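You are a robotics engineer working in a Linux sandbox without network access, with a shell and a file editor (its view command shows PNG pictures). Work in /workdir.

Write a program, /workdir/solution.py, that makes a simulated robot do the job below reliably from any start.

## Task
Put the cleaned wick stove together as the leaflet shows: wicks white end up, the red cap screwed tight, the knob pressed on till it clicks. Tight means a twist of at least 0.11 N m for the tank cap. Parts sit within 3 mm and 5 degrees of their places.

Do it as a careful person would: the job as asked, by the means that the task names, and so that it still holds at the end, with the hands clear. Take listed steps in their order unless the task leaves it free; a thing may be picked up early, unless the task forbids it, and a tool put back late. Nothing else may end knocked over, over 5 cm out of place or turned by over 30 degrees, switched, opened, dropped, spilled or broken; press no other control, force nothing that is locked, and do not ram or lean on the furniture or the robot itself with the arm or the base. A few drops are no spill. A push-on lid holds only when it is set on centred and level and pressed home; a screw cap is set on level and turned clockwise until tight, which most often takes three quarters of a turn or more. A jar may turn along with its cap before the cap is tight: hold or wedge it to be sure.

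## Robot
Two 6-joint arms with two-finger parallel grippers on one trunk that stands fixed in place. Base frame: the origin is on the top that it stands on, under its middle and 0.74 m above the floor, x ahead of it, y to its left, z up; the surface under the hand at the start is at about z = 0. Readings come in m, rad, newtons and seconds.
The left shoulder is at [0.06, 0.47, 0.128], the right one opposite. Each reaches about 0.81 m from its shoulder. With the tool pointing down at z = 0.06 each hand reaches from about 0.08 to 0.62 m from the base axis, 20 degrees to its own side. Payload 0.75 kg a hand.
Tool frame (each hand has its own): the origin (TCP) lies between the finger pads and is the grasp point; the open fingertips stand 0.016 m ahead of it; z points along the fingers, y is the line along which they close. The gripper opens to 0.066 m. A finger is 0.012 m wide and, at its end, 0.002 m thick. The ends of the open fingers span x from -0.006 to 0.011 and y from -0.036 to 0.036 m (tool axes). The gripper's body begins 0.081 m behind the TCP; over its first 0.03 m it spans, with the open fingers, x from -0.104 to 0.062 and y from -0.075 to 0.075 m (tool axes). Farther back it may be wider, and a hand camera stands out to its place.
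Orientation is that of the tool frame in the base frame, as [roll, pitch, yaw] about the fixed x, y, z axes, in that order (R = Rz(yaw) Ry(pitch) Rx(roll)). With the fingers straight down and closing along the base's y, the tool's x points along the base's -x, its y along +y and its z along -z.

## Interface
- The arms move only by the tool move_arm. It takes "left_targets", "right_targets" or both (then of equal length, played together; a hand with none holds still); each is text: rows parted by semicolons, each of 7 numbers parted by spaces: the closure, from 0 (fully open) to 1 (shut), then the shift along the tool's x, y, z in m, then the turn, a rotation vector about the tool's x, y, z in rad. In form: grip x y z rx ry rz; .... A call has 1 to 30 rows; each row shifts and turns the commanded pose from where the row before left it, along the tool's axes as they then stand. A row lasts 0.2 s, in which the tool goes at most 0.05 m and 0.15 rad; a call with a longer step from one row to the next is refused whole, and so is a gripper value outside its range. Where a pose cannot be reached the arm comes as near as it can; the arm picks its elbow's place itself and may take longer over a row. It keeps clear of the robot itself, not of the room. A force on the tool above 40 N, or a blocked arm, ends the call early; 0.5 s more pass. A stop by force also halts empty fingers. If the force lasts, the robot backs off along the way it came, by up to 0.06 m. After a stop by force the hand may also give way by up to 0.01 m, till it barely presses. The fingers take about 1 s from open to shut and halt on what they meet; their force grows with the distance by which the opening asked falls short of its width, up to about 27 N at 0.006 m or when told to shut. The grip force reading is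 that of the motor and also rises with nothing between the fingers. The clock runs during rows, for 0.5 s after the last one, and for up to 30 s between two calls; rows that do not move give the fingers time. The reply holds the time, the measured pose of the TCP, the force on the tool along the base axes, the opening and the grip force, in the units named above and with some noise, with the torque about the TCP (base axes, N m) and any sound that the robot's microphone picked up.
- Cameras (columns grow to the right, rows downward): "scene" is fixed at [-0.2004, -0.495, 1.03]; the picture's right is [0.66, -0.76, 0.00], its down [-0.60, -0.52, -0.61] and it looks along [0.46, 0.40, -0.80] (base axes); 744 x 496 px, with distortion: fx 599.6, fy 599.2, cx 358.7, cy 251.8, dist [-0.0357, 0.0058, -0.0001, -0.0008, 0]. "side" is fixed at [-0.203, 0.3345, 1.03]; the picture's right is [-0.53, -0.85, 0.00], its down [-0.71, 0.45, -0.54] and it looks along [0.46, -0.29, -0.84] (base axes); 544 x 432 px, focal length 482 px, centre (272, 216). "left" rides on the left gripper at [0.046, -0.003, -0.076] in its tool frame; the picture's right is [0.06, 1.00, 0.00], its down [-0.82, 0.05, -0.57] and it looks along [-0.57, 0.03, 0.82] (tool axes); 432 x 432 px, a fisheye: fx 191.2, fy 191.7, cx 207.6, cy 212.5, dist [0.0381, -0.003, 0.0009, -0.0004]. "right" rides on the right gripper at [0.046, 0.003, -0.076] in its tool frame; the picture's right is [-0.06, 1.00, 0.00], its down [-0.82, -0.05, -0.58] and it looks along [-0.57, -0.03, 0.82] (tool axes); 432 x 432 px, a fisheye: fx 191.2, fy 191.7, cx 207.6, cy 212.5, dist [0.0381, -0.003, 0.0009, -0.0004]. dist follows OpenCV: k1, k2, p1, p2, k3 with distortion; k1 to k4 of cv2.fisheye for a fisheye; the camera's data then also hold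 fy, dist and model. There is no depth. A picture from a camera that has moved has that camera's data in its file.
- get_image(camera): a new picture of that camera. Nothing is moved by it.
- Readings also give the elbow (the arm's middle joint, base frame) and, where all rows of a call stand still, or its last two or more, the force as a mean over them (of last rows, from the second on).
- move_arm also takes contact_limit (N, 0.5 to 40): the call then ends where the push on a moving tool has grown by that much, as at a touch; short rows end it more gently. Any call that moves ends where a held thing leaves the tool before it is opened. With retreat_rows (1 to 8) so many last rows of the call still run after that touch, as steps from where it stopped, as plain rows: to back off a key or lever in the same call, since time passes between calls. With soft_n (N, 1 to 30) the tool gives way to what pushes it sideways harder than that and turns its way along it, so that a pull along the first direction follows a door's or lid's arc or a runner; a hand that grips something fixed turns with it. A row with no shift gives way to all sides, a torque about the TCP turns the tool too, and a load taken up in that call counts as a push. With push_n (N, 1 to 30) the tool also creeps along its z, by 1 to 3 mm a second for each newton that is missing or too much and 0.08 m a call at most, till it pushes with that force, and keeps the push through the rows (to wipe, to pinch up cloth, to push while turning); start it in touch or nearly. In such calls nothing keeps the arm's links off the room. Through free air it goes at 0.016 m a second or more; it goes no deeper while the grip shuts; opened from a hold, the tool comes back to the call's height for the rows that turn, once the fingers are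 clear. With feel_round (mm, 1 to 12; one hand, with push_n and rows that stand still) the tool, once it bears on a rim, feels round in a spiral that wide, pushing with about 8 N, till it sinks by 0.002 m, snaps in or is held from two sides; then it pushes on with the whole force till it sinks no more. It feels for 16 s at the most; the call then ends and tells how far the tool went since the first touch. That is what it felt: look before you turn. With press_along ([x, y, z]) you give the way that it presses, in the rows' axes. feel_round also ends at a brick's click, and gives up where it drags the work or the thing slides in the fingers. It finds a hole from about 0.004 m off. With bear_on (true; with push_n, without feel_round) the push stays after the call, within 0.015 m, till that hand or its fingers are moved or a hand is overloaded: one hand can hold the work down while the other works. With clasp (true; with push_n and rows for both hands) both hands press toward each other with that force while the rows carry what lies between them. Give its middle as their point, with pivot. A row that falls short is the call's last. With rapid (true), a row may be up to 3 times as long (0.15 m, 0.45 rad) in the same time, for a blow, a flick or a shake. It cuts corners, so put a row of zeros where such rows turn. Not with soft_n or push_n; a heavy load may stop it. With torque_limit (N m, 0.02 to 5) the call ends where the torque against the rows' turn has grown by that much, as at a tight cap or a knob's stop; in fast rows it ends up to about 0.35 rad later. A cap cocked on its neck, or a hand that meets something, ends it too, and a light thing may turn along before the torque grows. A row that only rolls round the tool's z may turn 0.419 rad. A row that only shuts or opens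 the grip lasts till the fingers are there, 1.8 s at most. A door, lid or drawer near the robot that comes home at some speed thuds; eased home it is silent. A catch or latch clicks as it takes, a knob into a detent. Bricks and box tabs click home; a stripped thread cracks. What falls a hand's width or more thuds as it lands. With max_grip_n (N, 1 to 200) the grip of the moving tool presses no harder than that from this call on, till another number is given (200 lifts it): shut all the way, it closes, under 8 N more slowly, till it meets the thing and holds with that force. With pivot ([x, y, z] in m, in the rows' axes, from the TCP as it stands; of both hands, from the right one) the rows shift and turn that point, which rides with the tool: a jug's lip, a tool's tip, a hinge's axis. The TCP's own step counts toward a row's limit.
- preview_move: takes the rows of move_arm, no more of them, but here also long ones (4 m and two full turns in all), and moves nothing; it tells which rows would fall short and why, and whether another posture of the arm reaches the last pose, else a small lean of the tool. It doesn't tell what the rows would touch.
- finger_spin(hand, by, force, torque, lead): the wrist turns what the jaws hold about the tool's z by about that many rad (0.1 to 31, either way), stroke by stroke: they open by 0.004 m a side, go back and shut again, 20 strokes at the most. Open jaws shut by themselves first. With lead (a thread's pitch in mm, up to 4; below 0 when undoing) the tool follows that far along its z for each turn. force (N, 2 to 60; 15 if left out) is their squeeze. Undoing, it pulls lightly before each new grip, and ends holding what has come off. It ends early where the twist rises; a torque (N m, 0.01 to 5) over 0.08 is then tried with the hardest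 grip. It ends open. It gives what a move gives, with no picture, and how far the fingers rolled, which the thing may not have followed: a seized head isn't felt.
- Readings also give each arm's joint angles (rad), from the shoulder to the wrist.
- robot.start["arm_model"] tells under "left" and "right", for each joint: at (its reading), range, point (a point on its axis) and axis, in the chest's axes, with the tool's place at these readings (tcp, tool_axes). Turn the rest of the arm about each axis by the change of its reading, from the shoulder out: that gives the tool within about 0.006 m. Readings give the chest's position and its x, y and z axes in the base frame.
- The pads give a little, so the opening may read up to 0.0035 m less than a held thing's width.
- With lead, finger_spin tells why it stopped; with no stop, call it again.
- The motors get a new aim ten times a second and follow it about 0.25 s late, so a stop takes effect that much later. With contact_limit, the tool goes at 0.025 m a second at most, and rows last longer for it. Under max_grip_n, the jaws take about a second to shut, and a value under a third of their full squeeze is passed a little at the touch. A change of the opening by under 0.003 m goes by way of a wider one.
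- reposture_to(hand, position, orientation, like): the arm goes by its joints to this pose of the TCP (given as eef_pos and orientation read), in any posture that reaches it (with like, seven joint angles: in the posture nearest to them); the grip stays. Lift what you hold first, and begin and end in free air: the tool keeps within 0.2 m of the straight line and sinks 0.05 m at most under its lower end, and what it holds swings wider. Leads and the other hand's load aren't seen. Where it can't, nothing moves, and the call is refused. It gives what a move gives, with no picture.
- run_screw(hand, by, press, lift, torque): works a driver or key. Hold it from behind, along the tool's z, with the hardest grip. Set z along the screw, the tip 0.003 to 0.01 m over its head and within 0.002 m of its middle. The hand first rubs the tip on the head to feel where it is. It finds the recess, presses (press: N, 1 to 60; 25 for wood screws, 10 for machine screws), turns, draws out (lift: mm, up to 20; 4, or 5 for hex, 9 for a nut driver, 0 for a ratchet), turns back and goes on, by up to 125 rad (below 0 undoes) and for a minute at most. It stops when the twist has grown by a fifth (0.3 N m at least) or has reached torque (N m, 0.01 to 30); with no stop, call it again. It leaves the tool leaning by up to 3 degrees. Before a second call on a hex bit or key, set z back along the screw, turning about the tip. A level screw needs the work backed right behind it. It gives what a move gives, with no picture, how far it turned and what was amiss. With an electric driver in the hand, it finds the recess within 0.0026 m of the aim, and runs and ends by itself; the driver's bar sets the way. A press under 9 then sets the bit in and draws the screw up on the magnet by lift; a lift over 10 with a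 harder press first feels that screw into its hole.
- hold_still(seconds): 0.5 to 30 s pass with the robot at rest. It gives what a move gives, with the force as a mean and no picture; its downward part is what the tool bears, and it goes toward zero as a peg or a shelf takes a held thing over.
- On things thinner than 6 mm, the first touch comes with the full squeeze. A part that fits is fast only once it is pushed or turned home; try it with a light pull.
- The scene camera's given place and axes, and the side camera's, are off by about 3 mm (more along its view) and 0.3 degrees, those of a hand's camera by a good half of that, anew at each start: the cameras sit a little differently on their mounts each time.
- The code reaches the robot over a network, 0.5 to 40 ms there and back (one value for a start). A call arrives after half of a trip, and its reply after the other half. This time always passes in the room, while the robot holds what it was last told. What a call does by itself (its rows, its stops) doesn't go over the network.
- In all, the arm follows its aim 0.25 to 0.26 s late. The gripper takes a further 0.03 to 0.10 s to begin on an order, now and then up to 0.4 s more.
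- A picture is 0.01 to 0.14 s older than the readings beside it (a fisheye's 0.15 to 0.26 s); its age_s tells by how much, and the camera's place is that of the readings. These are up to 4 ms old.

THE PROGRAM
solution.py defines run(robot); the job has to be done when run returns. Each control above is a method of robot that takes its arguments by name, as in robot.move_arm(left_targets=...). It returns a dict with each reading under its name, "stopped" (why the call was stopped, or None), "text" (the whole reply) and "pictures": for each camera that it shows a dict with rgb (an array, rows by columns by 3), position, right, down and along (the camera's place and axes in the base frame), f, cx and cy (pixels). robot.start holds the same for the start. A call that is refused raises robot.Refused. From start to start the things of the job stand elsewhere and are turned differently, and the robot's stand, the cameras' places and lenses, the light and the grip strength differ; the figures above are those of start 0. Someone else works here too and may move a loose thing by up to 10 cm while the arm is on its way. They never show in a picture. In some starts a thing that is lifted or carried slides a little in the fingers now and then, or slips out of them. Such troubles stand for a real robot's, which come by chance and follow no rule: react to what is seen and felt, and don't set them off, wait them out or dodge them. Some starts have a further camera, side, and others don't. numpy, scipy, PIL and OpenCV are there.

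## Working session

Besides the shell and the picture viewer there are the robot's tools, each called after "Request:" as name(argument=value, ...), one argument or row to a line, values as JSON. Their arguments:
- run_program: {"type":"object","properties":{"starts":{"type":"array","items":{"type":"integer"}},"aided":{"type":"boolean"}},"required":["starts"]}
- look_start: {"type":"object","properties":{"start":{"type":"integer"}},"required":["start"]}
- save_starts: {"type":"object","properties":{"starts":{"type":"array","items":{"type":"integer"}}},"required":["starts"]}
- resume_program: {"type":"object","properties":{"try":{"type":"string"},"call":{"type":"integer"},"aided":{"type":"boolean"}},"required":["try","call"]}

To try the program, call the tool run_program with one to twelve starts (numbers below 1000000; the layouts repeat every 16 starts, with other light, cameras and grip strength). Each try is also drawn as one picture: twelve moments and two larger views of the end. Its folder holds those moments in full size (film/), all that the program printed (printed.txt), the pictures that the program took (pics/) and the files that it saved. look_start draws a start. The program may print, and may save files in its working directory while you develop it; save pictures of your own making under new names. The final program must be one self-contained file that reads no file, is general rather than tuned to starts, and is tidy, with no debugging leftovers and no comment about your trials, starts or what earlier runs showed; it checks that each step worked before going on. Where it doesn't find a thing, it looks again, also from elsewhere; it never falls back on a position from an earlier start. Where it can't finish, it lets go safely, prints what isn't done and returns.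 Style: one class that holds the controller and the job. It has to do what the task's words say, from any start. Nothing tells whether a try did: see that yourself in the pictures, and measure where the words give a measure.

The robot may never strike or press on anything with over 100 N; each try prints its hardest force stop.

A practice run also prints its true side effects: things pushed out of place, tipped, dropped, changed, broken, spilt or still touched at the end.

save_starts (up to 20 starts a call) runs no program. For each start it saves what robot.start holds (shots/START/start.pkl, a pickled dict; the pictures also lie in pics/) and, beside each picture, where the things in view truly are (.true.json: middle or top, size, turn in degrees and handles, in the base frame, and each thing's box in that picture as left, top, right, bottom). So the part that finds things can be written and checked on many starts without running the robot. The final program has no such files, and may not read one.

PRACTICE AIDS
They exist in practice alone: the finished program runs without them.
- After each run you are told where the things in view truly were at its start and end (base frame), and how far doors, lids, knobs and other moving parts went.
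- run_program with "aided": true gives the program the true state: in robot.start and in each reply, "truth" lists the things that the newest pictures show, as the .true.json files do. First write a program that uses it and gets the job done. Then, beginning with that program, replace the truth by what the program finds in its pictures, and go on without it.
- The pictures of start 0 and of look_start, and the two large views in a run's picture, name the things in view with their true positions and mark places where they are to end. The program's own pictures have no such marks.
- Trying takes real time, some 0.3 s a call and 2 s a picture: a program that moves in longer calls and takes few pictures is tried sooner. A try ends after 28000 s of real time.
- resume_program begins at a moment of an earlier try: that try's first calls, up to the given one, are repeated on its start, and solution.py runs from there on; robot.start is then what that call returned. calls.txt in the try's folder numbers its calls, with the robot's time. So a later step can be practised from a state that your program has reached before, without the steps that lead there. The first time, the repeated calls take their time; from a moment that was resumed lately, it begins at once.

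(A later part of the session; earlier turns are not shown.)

```bash
cd /workdir && wc -l src/*.py dev/*.py && cat src/a_geom.py src/b_arm.py src/c_vision.py
```

```text
    99 src/a_geom.py
    86 src/b_arm.py
   199 src/c_vision.py
   168 src/d_shapes.py
   118 src/e_find.py
   263 src/m_class.py
   124 src/n_plan.py
   108 src/o_survey.py
   273 src/p_job.py
    11 dev/arm1.py
    29 dev/arm2.py
    47 dev/ba.py
    30 dev/ba0.py
     9 dev/ba1.py
    29 dev/ba2.py
    23 dev/ba3.py
     7 dev/build.py
    31 dev/calib.py
    48 dev/cam.py
     3 dev/cat.py
     7 dev/ed.py
    18 dev/ev.py
    62 dev/exp_base.py
    24 dev/fing0.py
    27 dev/fing1.py
    12 dev/fits.py
    19 dev/fr.py
    16 dev/fr2.py
    11 dev/fr3.py
    10 dev/fr4.py
    18 dev/fr5.py
     1 dev/full.py
    87 dev/hooks.py
    19 dev/lg.py
    18 dev/mont.py
    26 dev/offline.py
    19 dev/s1.py
    10 dev/s2.py
    32 dev/s3.py
    23 dev/s_cal.py
     7 dev/sv.py
    11 dev/t.py
    10 dev/t1.py
    13 dev/t2.py
    10 dev/tfind.py
    12 dev/top.py
    10 dev/tplan.py
     9 dev/tr.py
    22 dev/tseat.py
    53 dev/vz.py
  2321 total
"""Put the wick stove together as its leaflet shows, guided by the two hand cameras."""
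from contextlib import suppress
from types import SimpleNamespace

import cv2
import numpy as np
from scipy import ndimage
from scipy.spatial.transform import Rotation

MM, DEG = 1e-3, np.pi / 180
UP = np.array([0.0, 0.0, 1.0])


# ---------------------------------------------------------------- poses

def pose(place=(0, 0, 0), turn=(0, 0, 0)):
    """A 4 x 4 pose from a place and a rotation vector or matrix."""
    result = np.eye(4)
    result[:3, 3] = place
    result[:3, :3] = turn if np.ndim(turn) == 2 else cv2.Rodrigues(np.array(turn, float))[0]
    return result


def spin(axis, angle):
    """The rotation matrix about the x (0), y (1) or z (2) axis."""
    result = np.eye(3)
    a, b = (axis + 1) % 3, (axis + 2) % 3
    result[a, a] = result[b, b] = np.cos(angle)
    result[b, a] = np.sin(angle)
    result[a, b] = -result[b, a]
    return result


def turn_of(matrix):
    return Rotation.from_matrix(matrix[:3, :3]).as_rotvec()


def inverse(frame):
    return pose(-frame[:3, 3] @ frame[:3, :3], frame[:3, :3].T)


def carry(frame, points):
    """Points of a frame in its parent frame."""
    return np.asarray(points, float) @ frame[:3, :3].T + frame[:3, 3]


def nudged(frame, twist):
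    """The pose shifted, and turned about its own origin, along the base axes."""
    return pose(frame[:3, 3] + twist[:3], pose(turn=twist[3:])[:3, :3] @ frame[:3, :3])


def twist_between(start, end):
    """The twist that nudges start onto end."""
    return np.r_[end[:3, 3] - start[:3, 3], turn_of(end[:3, :3] @ start[:3, :3].T)]


def raised(frame, height):
    return pose(UP * height) @ frame


def upright(x, y, z, yaw=0.0):
    return pose((x, y, z), spin(2, yaw))


def yaw_of(frame):
    return np.arctan2(frame[1, 0], frame[0, 0])


def lean_of(frame):
    return np.arccos(np.clip(frame[2, 2], -1, 1))


def polar(radius, angle):
    return radius * np.cos(angle), radius * np.sin(angle)


def wrapped(angle, period=2 * np.pi):
    return (angle + period / 2) % period - period / 2


def length(vector):
    return np.linalg.norm(vector, axis=-1)


def unit(vector):
    return vector / np.maximum(length(vector), 1e-12)[..., None]


def lever(arm):
    """Maps a twist about one point to the same motion about the point `arm` away from it."""
    result = np.eye(6)
    result[:3, 3:] = np.cross(np.eye(3), arm).T
    return result


def spread(across, height, lean, yaw):
    """The covariance of a pose."""
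    return np.diag(np.square([across, across, height, lean, lean, yaw]) + 1e-12)



# ---------------------------------------------------------------- arms

SHOULDERS = {"left": np.array([0.06, 0.47, 0.128]), "right": np.array([0.06, -0.47, 0.128])}
UPPER_ARM, FOREARM, HAND = np.array([0.05955, 0.0, 0.3]), 0.3, 0.1997
LINKS = ((2, 0 * UP), (1, UPPER_ARM), (1, FOREARM * UP), (2, 0 * UP), (1, 0 * UP), (2, HAND * UP))
JOINT_RANGE = np.array([(-2.9, 2.9), (-1.7, 1.15), (0.5, 2.85), (-1.9, 1.9), (0.35, 2.08), (-2.8, 2.8)])
DOWN = np.diag([-1.0, 1.0, -1.0])
PINCH = np.array([4.0, 0.0, 14.0]) * MM
OPENING = 66 * MM
DETOURS = np.array([(0.25, 0, 0, 0, 0, 0.25), (0, 0.25, -0.25, 0, 0, 0), (0, 0, 0.1, 0, -0.1, 0),
                    (0, 0, 0, 0.05, 0, 0), (0, 0, 0, 0, 0.05, 0), (0, 0, 0, 0, 0, 0.5)])

# How far each joint trails its command: dry friction (rad), its growth with load and the sag (rad per N m).
FRICTION = np.array([2.0, 4.0, 8.7, 3.5, 5.0, 1.7]) * 1e-3
LOAD_FRICTION = np.array([0.0, 1.45, 0.0, 0.0, 0.0, 0.0]) * 1e-3
SAG = np.array([0.0, 3.0, 2.3, 12.0, 8.0, 0.0]) * 1e-3

# How far an arm may be from its readings: joint offsets, flex per N m, and a rest that changes with posture.
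JOINT_DOUBT = np.array([1.5, 1.5, 1.5, 3.0, 3.0, 3.0]) * DEG
FLEX_DOUBT = np.array([0.01, 4.0, 4.0, 20.0, 20.0, 10.0]) * 1e-3
SLACK = spread(0.6 * MM, 0.6 * MM, 0.15 * DEG, 0.15 * DEG)


def chain(shoulder, joints, load=0.0):
    """The tool's pose at these joint angles, its slopes by them, and gravity's torque on each joint."""
    place, turn, points, axes = shoulder, np.eye(3), np.zeros((6, 3)), np.zeros((6, 3))
    for k, (axis, link) in enumerate(LINKS):
        points[k], axes[k] = place, turn[:, axis]
        turn = turn @ spin(axis, joints[k])
        place = place + turn @ link
    moment = np.zeros((6, 3))
    for borne_by, mass, centre in ((2, 0.8, points[1:3].mean(0)), (3, 0.7, points[2:4].mean(0)),
                                   (6, 0.8, points[4] + turn @ (-0.012, 0, 0.08)), (6, load, place)):
        moment[:borne_by] += 9.81 * mass * (centre - points[:borne_by])
    return SimpleNamespace(tool=pose(place, turn), slopes=np.r_[np.cross(axes, place - points).T, axes.T],
                           torque=axes[:, 1] * moment[:, 0] - axes[:, 0] * moment[:, 1])


def joints_for(shoulder, tool):
    """The joint angles, elbow up, that come nearest to a pose of the tool."""
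    wrist = tool[:3, 3] - HAND * tool[:3, 2] - shoulder
    upper, crook = length(UPPER_ARM), np.arctan2(UPPER_ARM[0], UPPER_ARM[2])
    bend = np.arccos(np.clip((wrist @ wrist - upper ** 2 - FOREARM ** 2) / (2 * upper * FOREARM), -1, 0.99))
    waist = np.arctan2(wrist[1], wrist[0])
    lift = np.arctan2(length(wrist[:2]), wrist[2]) - np.arctan2(FOREARM * np.sin(bend), upper + FOREARM * np.cos(bend))
    rest = (spin(2, waist) @ spin(1, lift + bend)).T @ tool[:3, :3]
    return np.array([waist, lift - crook, bend + crook, np.arctan2(rest[1, 2], rest[0, 2]),
                     np.arccos(np.clip(rest[2, 2], -1, 1)), np.arctan2(rest[2, 1], -rest[2, 0])])


def leeway(shoulder, tool):
    """How far the nearest joint is from the end of its working range; below 0 out of reach."""
    joints = joints_for(shoulder, tool)
    return min((joints - JOINT_RANGE[:, 0]).min(), (JOINT_RANGE[:, 1] - joints).min())


def pointing(yaw, tilt):
    """The tool's axes with the fingers down, then swung forward by `tilt` in the direction `yaw`."""
    return spin(2, yaw) @ spin(1, -tilt) @ DOWN


def closure_for(width):
    return float(np.clip(1 - width / OPENING, 0, 1))


def bearing(start, end):
    return np.arctan2(end[1] - start[1], end[0] - start[0])


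def straight(start, end, stride):
    """The poses that lead straight from one to another, a stride apart at most."""
    twist = twist_between(start, end)
    count = int(max(length(twist[:3]) / stride, length(twist[3:]) / 0.14)) + 1
    return [nudged(start, twist * k / count) for k in range(1, count + 1)]


def swept(shoulder, *postures, stride=0.025):
    """The tool's poses as the joints turn evenly from posture to posture."""
    poses = []
    for first, last in zip(postures, postures[1:]):
        slopes = chain(shoulder, (first + last) / 2).slopes
        count = int(max(length(slopes[:3] @ (last - first)) / stride, abs(last - first).max() / 0.11)) + 1
        poses += [chain(shoulder, joints).tool for joints in np.linspace(first, last, count + 1)[1:]]
    return poses

# ---------------------------------------------------------------- pictures

def make_view(picture):
    """A picture with its lens and the camera's pose."""
    u, _, v = np.linalg.svd(np.array([picture[k] for k in ("right", "down", "along")], float).T)
    rgb = np.asarray(picture["rgb"], np.float32)
    view = SimpleNamespace(
        pose=pose(picture["position"], u @ v),
        focal=np.array([picture["f"], picture.get("fy", picture["f"])]),
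        centre=np.array([picture["cx"], picture["cy"]]),
        dist=np.array(picture.get("dist", np.zeros(5)), float),
        fisheye=picture.get("model") == "fisheye",
        rgb=cv2.GaussianBlur(rgb, (0, 0), 0.55),
        clear=np.zeros(rgb.shape[:2], np.uint8))
    view.clear[3:-3, 3:-3] = 1
    middle = view.rgb[40:200, 80:-80]
    view.grain = np.percentile(length(middle[:, 1:] - middle[:, :-1]), 35)
    if view.fisheye:
        rows, columns = np.indices(view.clear.shape)
        view.clear[np.hypot(columns - view.centre[0], rows - view.centre[1]) > 1.12 * view.focal[0]] = 0
    return view


def project(view, points):
    """The pixels of points in the base frame."""
    x, y, z = np.moveaxis(carry(inverse(view.pose), points), -1, 0)
    if view.fisheye:
        radius = np.maximum(np.hypot(x, y), 1e-9)
        angle = np.minimum(np.arctan2(radius, z), 1.7)
        scale = angle * np.polyval([*view.dist[3::-1], 1], angle ** 2) / radius
        flat = x * scale, y * scale
    else:
        k1, k2, p1, p2, k3 = view.dist
        x, y = np.clip([x / np.maximum(z, 1e-3), y / np.maximum(z, 1e-3)], -1.2, 1.2)
        r2 = x * x + y * y
        scale = np.polyval([k3, k2, k1, 1], r2)
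        flat = (x * scale + 2 * p1 * x * y + p2 * (r2 + 2 * x * x),
                y * scale + 2 * p2 * x * y + p1 * (r2 + 2 * y * y))
    return np.stack(flat, -1) * view.focal + view.centre


def sample(image, pixels, mode=cv2.INTER_LINEAR):
    """The image's values at an array of pixels."""
    grid = np.asarray(pixels, np.float32)
    if grid.size == 0:
        return np.zeros(grid.shape[:-1] + image.shape[2:], image.dtype)
    values = cv2.remap(image, grid.reshape(-1, grid.shape[-2], 2), None, mode)
    return values.reshape(grid.shape[:-1] + image.shape[2:])


def in_sight(view, pixels):
    return sample(view.clear, pixels, cv2.INTER_NEAREST) > 0


def outline(shape, eye, focal):
    """Points on a shape's edges as seen from `eye`, a few pixels apart, with their tangents."""
    lines = list(shape.lines)
    for x, y, foot, top, radius, _ in shape.walls:
        towards = eye[:2] - (x, y)
        if length(towards) > 1.05 * radius and top - foot > 5 * MM:
            for side in (-1, 1):
                dx, dy = polar(radius, np.arctan2(towards[1], towards[0]) + side * np.arccos(radius / length(towards)))
                lines.append(np.array([(x + dx, y + dy, foot), (x + dx, y + dy, top)]))
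    points, tangents = [], []
    for x, y, z, radius, fillet in shape.rings:
        count = int(np.clip(2 * np.pi * radius * focal / length(eye - (x, y, z)) / 2.5, 8, 140))
        outward = np.c_[(*polar(1, np.arange(count) * 2 * np.pi / count), np.zeros(count))]
        ring, tangent = (x, y, z) + radius * outward, outward[:, [1, 0, 2]] * (-1, 1, 1)
        if fillet:
            # A rounded rim shows only where the line of sight grazes it.
            normal = unit(np.cross(tangent, ring - eye))
            normal *= np.sign(normal[:, 2:] * fillet)
            grazed = (normal * outward).sum(1) > 0
            ring, tangent = (ring + abs(fillet) * (normal - outward) - fillet * UP)[grazed], tangent[grazed]
        points.append(ring)
        tangents.append(tangent)
    for start, end in lines:
        count = int(np.clip(focal * length(unit(start - eye) - unit(end - eye)) / 2.5, 1, 40))
        points.append(start + np.outer((np.arange(count) + 0.5) / count, end - start))
        tangents.append(np.tile(unit(end - start), (count, 1)))
    return np.vstack(points), np.vstack(tangents)


def hidden(points, eye, shape, frame, margin):
    """Which points lie behind the shape's round bodies, each grown by `margin`."""
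    back = inverse(frame)
    start = carry(back, points)[:, None]
    way = carry(back, eye) - start
    x, y, foot, top, radius, bore = shape.bodies.T
    dx, dy, rise = start[..., 0] - x, start[..., 1] - y, way[..., 2] + 1e-9
    ends = np.array([foot - margin - start[..., 2], top + margin - start[..., 2]]) / rise
    speed = way[..., 0] ** 2 + way[..., 1] ** 2 + 1e-12
    nearest = -(dx * way[..., 0] + dy * way[..., 1]) / speed
    miss = dx * dx + dy * dy - nearest ** 2 * speed
    outer = np.sqrt(np.maximum((radius + margin) ** 2 - miss, 0) / speed)
    inner = np.sqrt(np.maximum(np.where(bore > 0, bore - margin, 0) ** 2 - miss, 0) / speed)
    enter = np.maximum(np.maximum(ends.min(0), nearest - outer), 0)
    leave = np.minimum(np.minimum(ends.max(0), nearest + outer), 1)
    return ((enter < leave) & ((enter < nearest - inner) | (leave > nearest + inner))).any(1)


def visible(view, points, shape, frame, others):
    eye = view.pose[:3, 3]
    seen = in_sight(view, project(view, points)) & ~hidden(points, eye, shape, frame, -0.15 * MM)
    seen &= (points[:, 2] > shape.sunk) | (lean_of(frame) > 20 * DEG)
    for other, other_frame in others:
        seen &= ~hidden(points, eye, other, other_frame, 0.6 * MM)
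    return seen


def edge_probes(view, shape, frame, others, reach):
    """Searches across the shape's expected outline for edges, `reach` pixels to either side."""
    points, tangents = outline(shape, carry(inverse(frame), view.pose[:3, 3]), view.focal[0])
    points, tangents = carry(frame, points), tangents @ frame[:3, :3].T
    seen = visible(view, points, shape, frame, others)
    if seen.sum() < 12:
        return None
    points, tangents = points[seen], tangents[seen]
    pixels = project(view, points)
    flow = (project(view, points[:, None] + 1e-5 * np.eye(3)) - pixels[:, None]) / 1e-5
    along = unit(np.einsum("nk,nkp->np", tangents, flow))
    normal = along[:, ::-1] * (1, -1)
    shift = np.einsum("nkp,np->nk", flow, normal)
    steps = np.arange(-reach - 1, reach + 1.1, 0.5)
    grid = pixels[:, None] + steps[:, None] * normal[:, None]
    colours = sum(sample(view.rgb, grid + k * along[:, None], cv2.INTER_CUBIC) for k in (-1, 0, 1)) / 3
    slope = length(colours[:, 2:] - colours[:, :-2])
    before, here, after = slope[:, :-2], slope[:, 1:-1], slope[:, 2:]
    peak = (here > before) & (here >= after) & in_sight(view, grid[:, 2:-2])
    contrast = np.maximum(here - 1.5 - 1.5 * view.grain, 0)
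    return SimpleNamespace(
        seen=seen, pixels=pixels, normal=normal,
        slopes=np.c_[shift, np.cross(points - frame[:3, 3], shift)],
        offsets=steps[2:-2] + peak * 0.25 * (after - before) / np.maximum(2 * here - before - after, 1e-6),
        strength=peak * contrast / (contrast + 4))


def best_twist(probes, covariance, reach):
    """The twist within the given spread that lays most of the outline on edges."""
    random = np.random.default_rng(0)
    root = np.linalg.cholesky(covariance)
    slopes = (probes.slopes @ root).astype(np.float32)
    gains, axes = np.linalg.eigh(slopes.T @ slopes / len(slopes))
    gains = np.sqrt(np.maximum(gains, 1e-9))
    thin = slice(None, None, len(slopes) // 400 + 1)
    slopes, strength = slopes[thin], np.pad(probes.strength[thin], ((0, 0), (8, 8)))
    rows = np.arange(len(slopes))
    guesses = np.vstack([np.zeros(6), 1.2 * random.standard_normal((1500, 6))])
    for width, keep in ((1.6, 40), (1.1, 20), (0.8, 8), (0.6, 1)):
        bell = np.exp(-0.5 * (np.arange(-7, 8) / 2 / width) ** 2)
        field = np.max([weight * np.roll(strength, k - 7, 1) for k, weight in enumerate(bell)], 0)
        cells = np.clip(2 * (guesses @ slopes.T + reach) + 8.5, 0, field.shape[1] - 1).astype(int)
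        score = field[rows, cells].mean(1) - 0.002 * (guesses ** 2).sum(1)
        best = guesses[np.argsort(-score)[:keep]]
        scatter = random.standard_normal((800, 6)) * np.minimum(0.4 * width / gains, 0.6) @ axes.T
        guesses = np.vstack([best, np.repeat(best, 800 // keep, 0) + scatter])
    return root @ best[0]


def fit_shape(views, shape, guess, covariance, others=(), start=None):
    """Fits a shape's outline to some views at once. Gives its pose, what the views alone tell of it
    (information) and the share of the outline that lies on edges (support); None if it is hidden."""
    def probed(frame, reach):
        found = [vars(one) for one in (edge_probes(view, shape, frame, others, reach) for view in views) if one]
        return SimpleNamespace(**{key: np.concatenate([one[key] for one in found]) for key in found[0]}) if found else None

    probes = probed(guess, 1)
    if probes is None:
        return None
    if start is None:
        play = np.sqrt(np.einsum("ni,ij,nj->n", probes.slopes, covariance, probes.slopes))
        reach = int(np.clip(3 * np.percentile(play, 90) + 2, 4, 40))
        start = nudged(guess, best_twist(probed(guess, reach), covariance, reach))
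    frame, prior = start, np.linalg.inv(covariance)
    for width in (1.2, 0.8, 0.7):
        probes = probed(frame, 4)
        if probes is None:
            return None
        rows, step, strayed = np.arange(len(probes.slopes)), np.zeros(6), twist_between(guess, frame)
        for _ in range(6):
            gaps = probes.offsets - (probes.slopes @ step)[:, None]
            pull = probes.strength * np.exp(-0.5 * (gaps / width) ** 2)
            chosen = pull.argmax(1)
            weight = pull[rows, chosen]
            weighted = probes.slopes.T * weight / (0.5 + weight.sum() / 100)
            information = weighted @ probes.slopes
            step = np.linalg.solve(information + prior, weighted @ probes.offsets[rows, chosen] - prior @ strayed)
        frame = nudged(frame, step)
    return SimpleNamespace(pose=frame, information=information, support=weight.mean(), count=len(weight), share=probes.seen.mean())


def blot(view, points):
    """Masks what a convex body before the camera hides."""
    if (points.mean(0) - view.pose[:3, 3]) @ view.pose[:3, 2] < 0:
        return
    hull = cv2.convexHull(np.round(project(view, points)).astype(np.int32))
    cv2.fillConvexPoly(view.clear, hull, 0)
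    cv2.polylines(view.clear, [hull], True, 0, 3)
```

```bash
cd /workdir && cat src/d_shapes.py src/e_find.py
```

```text
# ---------------------------------------------------------------- shapes, in millimetres

def drum(radius, foot, top, bore=0, at=(0, 0), fillet=0, rims=("foot", "top")):
    """An upright cylinder or tube, and those of its rims that show as edges."""
    rings = [(*at, z, radius, sign * fillet) for rim, z, sign in (("foot", foot, -1), ("top", top, 1)) if rim in rims]
    inset = 0.38 * fillet
    return dict(walls=[(*at, foot, top, radius, bore)], bodies=[(*at, foot + inset, top - inset, radius - inset, bore)],
                rings=rings + ([(*at, top, bore, 0)] if bore else []))


def circle(radius, z, at=(0, 0)):
    return dict(rings=[(*at, z, radius, 0)])


def filling(radius, foot, top, places):
    """Round bodies that take up room but show no edges."""
    return dict(bodies=[(*at, foot, top, radius, 0) for at in places])


def make_shape(*pieces, sunk=-np.inf):
    """Joins pieces to a shape; while it stands, a rack may hide it up to the height `sunk`."""
    fields = dict(walls=(-1, 6), bodies=(-1, 6), rings=(-1, 5), lines=(-1, 2, 3))
    return SimpleNamespace(**{name: MM * np.reshape([row for piece in pieces for row in piece.get(name, ())], size)
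                              for name, size in fields.items()}, sunk=sunk * MM)


def around(radius, count, first=0.0):
    return [polar(radius, first + 2 * np.pi * k / count) for k in range(count)]


def fin(angle, inner, outer, half, top):
    corners = np.array([(inner, -half, top), (outer, -half, top), (outer, half, top), (inner, half, top)])
    corners = corners @ spin(2, angle).T
    return dict(lines=list(zip(corners, np.roll(corners, 1, 0))),
                **filling(half, 16, top, [polar(r, angle) for r in np.linspace(inner + half, outer - half, 4)]))


def finger_edges(width):
    """The edges of the fingers and their rail that the hand's camera sees, in the tool's frame."""
    corners = np.array([(17.3, 20.8, -27), (9.2, 0.3, 15.8), (-0.7, 0, 14.7), (-24.4, 6.55, -50),
                        (27.2, 23, -46.8), (27.2, 14, -46.8)]) + (0, width / MM / 2, 0)
    lines = [corners[[a, b]] * (1, side, 1) for a, b in ((0, 1), (1, 2), (2, 3), (4, 5)) for side in (-1, 1)]
    return make_shape(dict(lines=lines + [[(-49.7, -25, -66.4), (-49.7, 25, -66.4)]]))


def block(near, far, step):
    """Points that fill the room between two rectangles, each given as (z, x from, x to, y from, y to)."""
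    points = []
    for z, x0, x1, y0, y1 in np.linspace(near, far, int(abs(near[0] - far[0]) / step) + 2):
        points += [(x, y, z) for x in np.linspace(x0, x1, int((x1 - x0) / step) + 2)
                   for y in np.linspace(y0, y1, int((y1 - y0) / step) + 2)]
    return np.array(points) * MM


FINGER_BLOCKS = (block((16, -1, 9.5, -0.2, 1.5), (-58, -28, 24, 6, 30), 13),
                 block((-46, 10, 30, 5, 25), (-81, -24, 30, 4, 26), 20))
HAND_BODY = np.vstack([block((-81, -22, 20, -75, 75), (-106, -22, 20, -75, 75), 15),
                       block((-70, 46, 62, -9, 9), (-100, 20, 62, -9, 9), 19),
                       block((-100, -104, -40, -22, 22), (-135, -104, -40, -22, 22), 18),
                       block((-120, -32, 32, -32, 32), (-220, -32, 32, -32, 32), 33)])


def finger_blocks(width):
    return [(points + (0, width / 2, 0)) * (1, side, 1) for points in FINGER_BLOCKS for side in (-1, 1)]


TUBES, POSTS = around(48, 8, 22.5 * DEG), around(113, 3)
FILLER, SPINDLE = polar(104, 201 * DEG), polar(104, 159 * DEG)

# Limits of hue (degrees), saturation and brightness.
BLUE, RED, BRASS = (170, 240, 0.2, 1, 0, 1), (-25, 11, 0.3, 1, 0.15, 1), (28, 80, 0.25, 1, 0, 1)
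DARK, WHITE = (-90, 270, 0, 0.4, 0, 0.5), (-90, 270, 0, 0.33, 0.25, 1)
# Loose parts stand on the table or on a tray's floor, about this far to either side of FLOOR.
FLOOR = 2 * MM
# Half the length, half the width and the height of a tray and of the wicks' rack.
TRAY, RACK = np.array([175, 155, 16]) * MM, np.array([146, 15, 24]) * MM
TANK_HEIGHT, LOOSE_HEIGHT = 0.21, 0.105


def kind(shape, face, rim, tint=None, patch=0, turns=0):
    """How a thing looks: the height and radius of its plainest rim, its tint at the radius `patch`,
    and the number of turns that leave it the same (0: round)."""
    return dict(shape=shape, face=face * MM, rim=rim * MM, tint=tint, patch=patch * MM, turns=turns,
                size=2 * shape.bodies[:, 4].max(), height=shape.rings[:, 2].max())


def fitting(places, seat, entry, clear=0, short=0):
    """Where a part goes on the tank: the heights of its foot when it is seated, when it begins to enter and
    when it clears what stands there, and how far short of its seat it is let go."""
    return dict(seats=[pose(MM * np.array([*at, seat])) for at in places], entry=(entry - seat) * MM,
                clear=(max(clear, entry) - seat) * MM, short=short * MM)


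def holding(grip, width, mass, tilts, offset=0, squeeze=27):
    """How a part is held: at what height and distance from its axis, and with what tilts of the hand."""
    return dict(grip=grip * MM, width=width * MM, mass=mass, tilts=DEG * np.array(tilts), offset=offset * MM,
                squeeze=squeeze)


MIDDLE, SMALL = [(0, 0)], (-22, -10, 0, 10, 20, 30)
TANK = kind(make_shape(drum(124.5, 10, 62, fillet=4), drum(30, 62, 108, rims=("top",)),
                       drum(13.5, 62, 79.5, 10.5, FILLER), drum(8, 62, 80, at=SPINDLE),
                       drum(3, 80, 92, at=SPINDLE, rims=()), *[drum(8.3, 62, 119.7, 6.4, at) for at in TUBES],
                       *[drum(7.6, 62, 200, at=at, rims=("top",)) for at in POSTS],
                       *[drum(3.8, 200, 214, at=at, rims=()) for at in POSTS]), 58, 124, BLUE, 90, turns=1)
PARTS = dict(
    strainer=kind(make_shape(drum(9.2, 0, 16.5, rims=("foot",)), drum(13, 16.5, 17.7, 9, rims=("top",))), 18, 13, BRASS, 11)
    | fitting([FILLER], 63.8, 80, short=6) | holding(15, 26, 0.01, SMALL, squeeze=15),
    knob=kind(make_shape(drum(14, 0, 20, rims=("foot",)), circle(13.4, 20.8)), 19, 14, DARK, 7)
    | fitting([SPINDLE], 79, 92) | holding(11, 28, 0.01, SMALL),
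    cap=kind(make_shape(drum(18, 0, 17, rims=("foot",)), circle(17.1, 17.8)), 17, 17.5, RED, 10)
    | fitting([FILLER], 78, 83) | holding(9, 36, 0.01, SMALL),
    ring=kind(make_shape(drum(82, 0, 8.5, 79.1), filling(82, 0, 3.5, MIDDLE), drum(33.5, 3.7, 9, rims=("foot",)),
                         drum(13.5, 9, 40, fillet=1, rims=("top",)), *[circle(9.2, 3.7, at) for at in TUBES]),
              8, 81, turns=8)
    | fitting(MIDDLE, 108.3, 119.7) | holding(24, 28, 0.15, (0, 10, 20)),
    wick=kind(make_shape(drum(5.6, 0, 67.5, fillet=1, rims=("foot",)), circle(5.5, 67.5), sunk=26), 68, 5.5, WHITE, 2.5)
    | fitting(TUBES, 80, 119.7, short=4) | holding(58, 11, 0.005, (0, 10, 20, 25, 30, 35, 40, 45), squeeze=15),
    inner=kind(make_shape(drum(37.1, 0, 70, 34.2, rims=("top",))), 70, 36)
    | fitting(MIDDLE, 112.3, 117, clear=148) | holding(56, 3.3, 0.07, (0, 10), offset=35.8),
    spreader=kind(make_shape(drum(33, 0, 8.5, rims=()), drum(39.5, 8.5, 10.3, rims=("top",)), drum(8.1, 10.3, 26.5)), 10, 40, BRASS, 25)
    | fitting(MIDDLE, 174.3, 182) | holding(19, 17, 0.05, (0, 10, 20)),
    middle=kind(make_shape(drum(60.8, 0, 85, 57.9, rims=("top",)), circle(60.8, 82.3)), 85, 60)
    | fitting(MIDDLE, 112.3, 119.7, clear=200) | holding(67, 3.3, 0.12, (0, 10), offset=59.8),
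    outer=kind(make_shape(drum(77.2, 0, 99.6, 74.2), circle(74.2, 0)), 100, 76)
    | fitting(MIDDLE, 112.3, 117, clear=200) | holding(82, 3, 0.18, (0, 10), offset=76),
    stand=kind(make_shape(drum(106, 0, 4.8, 84.3), circle(84.3, 0), *[drum(11, 0, 4.8, 5, at) for at in POSTS],
                          *[fin((30 + 60 * k) * DEG, 51, 102.4, 2.6, 32) for k in range(6)]), 4, 106, DARK, 95, turns=3)
    | fitting(MIDDLE, 200, 216) | holding(24, 52, 0.2, (20, 25, 30, 35, 40, 45), offset=76.7) | dict(height=32 * MM))

# The robot's own mast and shoulders, and the planes (normal, offset) of table, side wall and leaflet.
SHOULDER_PLATE = 0.113
FIXTURES = np.array([(0, 0, 0, 0.11, 0.047, 0), (0, 0, 0, 0.9, 0.025, 0),
                     *[(x, y, 0, top, radius, 0) for x, y, _ in SHOULDERS.values()
                       for top, radius in ((0.045, SHOULDER_PLATE), (0.085, 0.095), (0.17, 0.08))]])
BOUNDS = np.array([(0, 0, 1, -0.002), (0, 1, 0, 0.625), (-0.87, 0, 0.49, 0.485)])


def standing(shape, frame):
    """A shape's bodies in the base frame."""
    x, y, foot, top, radius, bore = shape.bodies.T
    ends = carry(frame, [np.c_[x, y, foot], np.c_[x, y, top]])
    sway = radius * np.sin(lean_of(frame))
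    return np.c_[ends.mean(0)[:, :2], ends[..., 2].min(0) - sway, ends[..., 2].max(0) + sway,
                 radius + length((ends[1] - ends[0])[:, :2]) / 2, bore]


def skin(shape):
    """Points spread over a shape's bodies."""
    return np.array([(x + dx, y + dy, z) for x, y, foot, top, radius, _ in shape.bodies
                     for z in np.linspace(foot, top, int((top - foot) / 0.025) + 1)
                     for dx, dy in around(radius, int(radius / 0.003) + 2)])


def crowding(points, margins, bodies):
    """0 where all points keep their margin from all bodies and bounds; 1 more for each one touched."""
    low, high = points.min(0) - margins.max(), points.max(0) + margins.max()
    x, y, foot, top, radius, _ = bodies.T
    near = ((np.c_[x + radius, y + radius, top] > low) & (np.c_[x - radius, y - radius, foot] < high)).all(1)
    x, y, foot, top, radius, bore = bodies[near].T
    out = np.hypot(points[:, :1] - x, points[:, 1:2] - y)
    across = np.maximum(out - radius, np.where(bore > 0, bore - out, -1))
    along = np.maximum(points[:, 2:] - top, foot - points[:, 2:])
    gaps = np.where((across > 0) & (along > 0), np.hypot(across, along), np.maximum(across, along))
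    gaps = np.c_[gaps, points @ BOUNDS[:, :3].T + BOUNDS[:, 3]]
    return np.square(np.clip(1 - (gaps / margins[:, None]).min(0), 0, 2)).sum()


# ---------------------------------------------------------------- finding things

CELL = 1.5 * MM
TABLE = np.stack(np.meshgrid(np.arange(-0.09, 0.6, CELL), np.arange(-0.63, 0.6, CELL)), -1)


def tinted(colours, tint):
    """Which colours lie within a tint's limits of hue, saturation and brightness."""
    hsv = cv2.cvtColor(np.float32(colours).reshape(-1, colours.shape[-2], 3) / 255, cv2.COLOR_RGB2HSV)
    hsv[..., 0] = (hsv[..., 0] + 90) % 360 - 90
    return ((hsv >= tint[::2]) & (hsv <= tint[1::2])).all(-1).reshape(colours.shape[:-1])


def has_tint(view, thing, frame):
    if not thing.tint:
        return True
    pixels = project(view, carry(frame, [(*at, thing.face) for at in around(thing.patch, 16)]))
    return tinted(sample(view.rgb, pixels), thing.tint).sum() > 0.4 * in_sight(view, pixels).sum()


def laid_flat(view, height):
    """A view on the table's grid at a height: its colours, its edges (complex, with their direction doubled),
    which cells it shows, and how finely."""
    coarse = cv2.resize(TABLE, None, fx=0.25, fy=0.25)
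    pixels = project(view, np.dstack([coarse, np.full(coarse.shape[:2], height)]))
    pixels = cv2.resize(pixels, None, fx=4, fy=4)[:len(TABLE), :TABLE.shape[1]]
    colours, seen = sample(view.rgb, pixels), np.float32(in_sight(view, pixels))
    dy, dx = np.gradient(colours, axis=(0, 1))
    squares = np.square(dx + 1j * dy)
    (ux, vx), (uy, vy) = np.moveaxis(np.gradient(pixels, axis=(0, 1)), -1, 1)
    return SimpleNamespace(colours=colours, seen=seen, detail=np.minimum(abs(ux * vy - uy * vx), 1),
                           edges=seen * squares.sum(-1) / (abs(squares).sum(-1) + 10 + view.grain ** 2))


def agreement(edges, pattern):
    return cv2.filter2D(edges.real, -1, pattern.real) + cv2.filter2D(edges.imag, -1, pattern.imag)


def rim_votes(view, thing, floor):
    """For each cell of the table, how well a view shows the thing's round top there, and if it could."""
    flat, half = laid_flat(view, thing.face + floor), int(thing.size / 2 / CELL) + 3
    y, x = CELL * np.mgrid[-half:half + 1, -half:half + 1]
    rim, patch = (np.exp(-np.square((np.hypot(x, y) - at) / CELL)) for at in (thing.rim, thing.patch))
    rim, patch = rim / rim.sum(), patch / patch.sum()
    votes = agreement(flat.edges, rim * np.exp(2j * np.arctan2(y, x)))
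    if thing.tint:
        votes *= 0.2 + 0.8 * cv2.filter2D(np.float32(tinted(flat.colours, thing.tint)), -1, patch)
    return flat.detail * [cv2.dilate(np.maximum(votes, 0), np.ones((5, 5))), cv2.filter2D(flat.seen, -1, rim)]


def tray_rims(views, tank):
    """Round bodies along the rims of the two trays that stand beside the tank."""
    flats = [laid_flat(view, TRAY[2]) for view in views]
    edges = sum(flat.edges * flat.detail for flat in flats) / (sum(flat.seen * flat.detail for flat in flats) + 0.6)
    edges = np.complex64(ndimage.gaussian_filter(edges, 1)[::2, ::2])
    along, sides = np.linspace(-1, 1, 61), np.array([[1], [1j], [-1], [-1j]])
    square, normals = (sides * (1 + 1j * along)).ravel(), np.repeat(sides, len(along))
    outline, turns = square.real * TRAY[0] + 1j * square.imag * TRAY[1], np.exp(1j * np.arange(0, np.pi, 1.5 * DEG))
    votes = []
    for turn in turns:
        pattern, cells = np.zeros((161, 161), complex), np.round(outline * turn / (2 * CELL)) + 80 + 80j
        pattern[cells.imag.astype(int), cells.real.astype(int)] = np.square(normals * turn) / len(outline)
        votes.append(agreement(edges, pattern))
    spots, rims = TABLE[::2, ::2] @ (1, 1j), []
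    votes = np.array(votes) * (abs(spots - complex(*tank[:2, 3])) > 1.5 * TRAY[1])
    for _ in range(2):
        turn, *cell = np.unravel_index(votes.argmax(), votes.shape)
        if votes.max() > 0.15:
            rims += [(at.real, at.imag, 0, TRAY[2], 3.5 * MM, 0) for at in spots[tuple(cell)] + outline * turns[turn]]
        votes *= abs(spots - spots[tuple(cell)]) > 2 * TRAY[1]
    return np.reshape(rims, (-1, 6))


def rack_under(wicks):
    """Round bodies that fill the rack in which wicks with these poses stand."""
    if len(wicks) < 2:
        return np.zeros((0, 6))
    spots = np.array(wicks)[:, :2, 3]
    axes = np.linalg.svd(spots - spots.mean(0))[2]
    grid = (RACK[:2] - 4 * MM) * np.mgrid[-1:1:41j, -1:1:4j].reshape(2, -1).T
    return np.array([(*at, 0, RACK[2], 5 * MM, 0) for at in spots.mean(0) + grid @ axes])


def likely_spots(views, thing, count, floor=FLOOR):
    """The spots of the table where the views agree best on the thing's top."""
    votes, chances = sum(rim_votes(view, thing, floor) for view in views)
    score = cv2.GaussianBlur(votes / (chances + 0.6), (0, 0), 1)
    peaks = (score == ndimage.maximum_filter(score, 15)) & (score > 0.02)
    peaks &= (TABLE @ BOUNDS[1:, :2].T + BOUNDS[1:, 3] > 0.4 * thing.size).all(-1)
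    order = np.argsort(-score[peaks])[:count]
    return list(zip(TABLE[peaks][order], score[peaks][order]))


def confirm(views, thing, guess, doubt, others=()):
    """Fits a guess to the views that show it largest. Gives the mean pose and how well they support it."""
    def size_in(view):
        probes = edge_probes(view, thing.shape, guess, others, 1)
        return 0 if probes is None else len(probes.pixels)

    fits = []
    for view in sorted(views, key=size_in)[:-5:-1]:
        fit = fit_shape([view], thing.shape, guess, doubt, others)
        if fit:
            fits.append((fit.support * (1 if has_tint(view, thing, fit.pose) else 0.6), twist_between(guess, fit.pose)))
    if not fits:
        return guess, 0
    supports, twists = map(np.array, zip(*sorted(fits, key=lambda fit: -fit[0])[:3]))
    return nudged(guess, np.average(twists, 0, supports ** 4 + 1e-9)), supports.mean()


def best_turn(views, thing, frame, doubt, others=()):
    """The frame turned about the vertical so that the thing's outline fits the views best."""
    if not thing.turns:
        return frame
    guesses = [frame @ upright(0, 0, 0, yaw) for yaw in np.arange(0, 2 * np.pi / thing.turns, 12 * DEG)]
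    return max((confirm(views, thing, guess, doubt, others) for guess in guesses), key=lambda found: found[1])[0]
```

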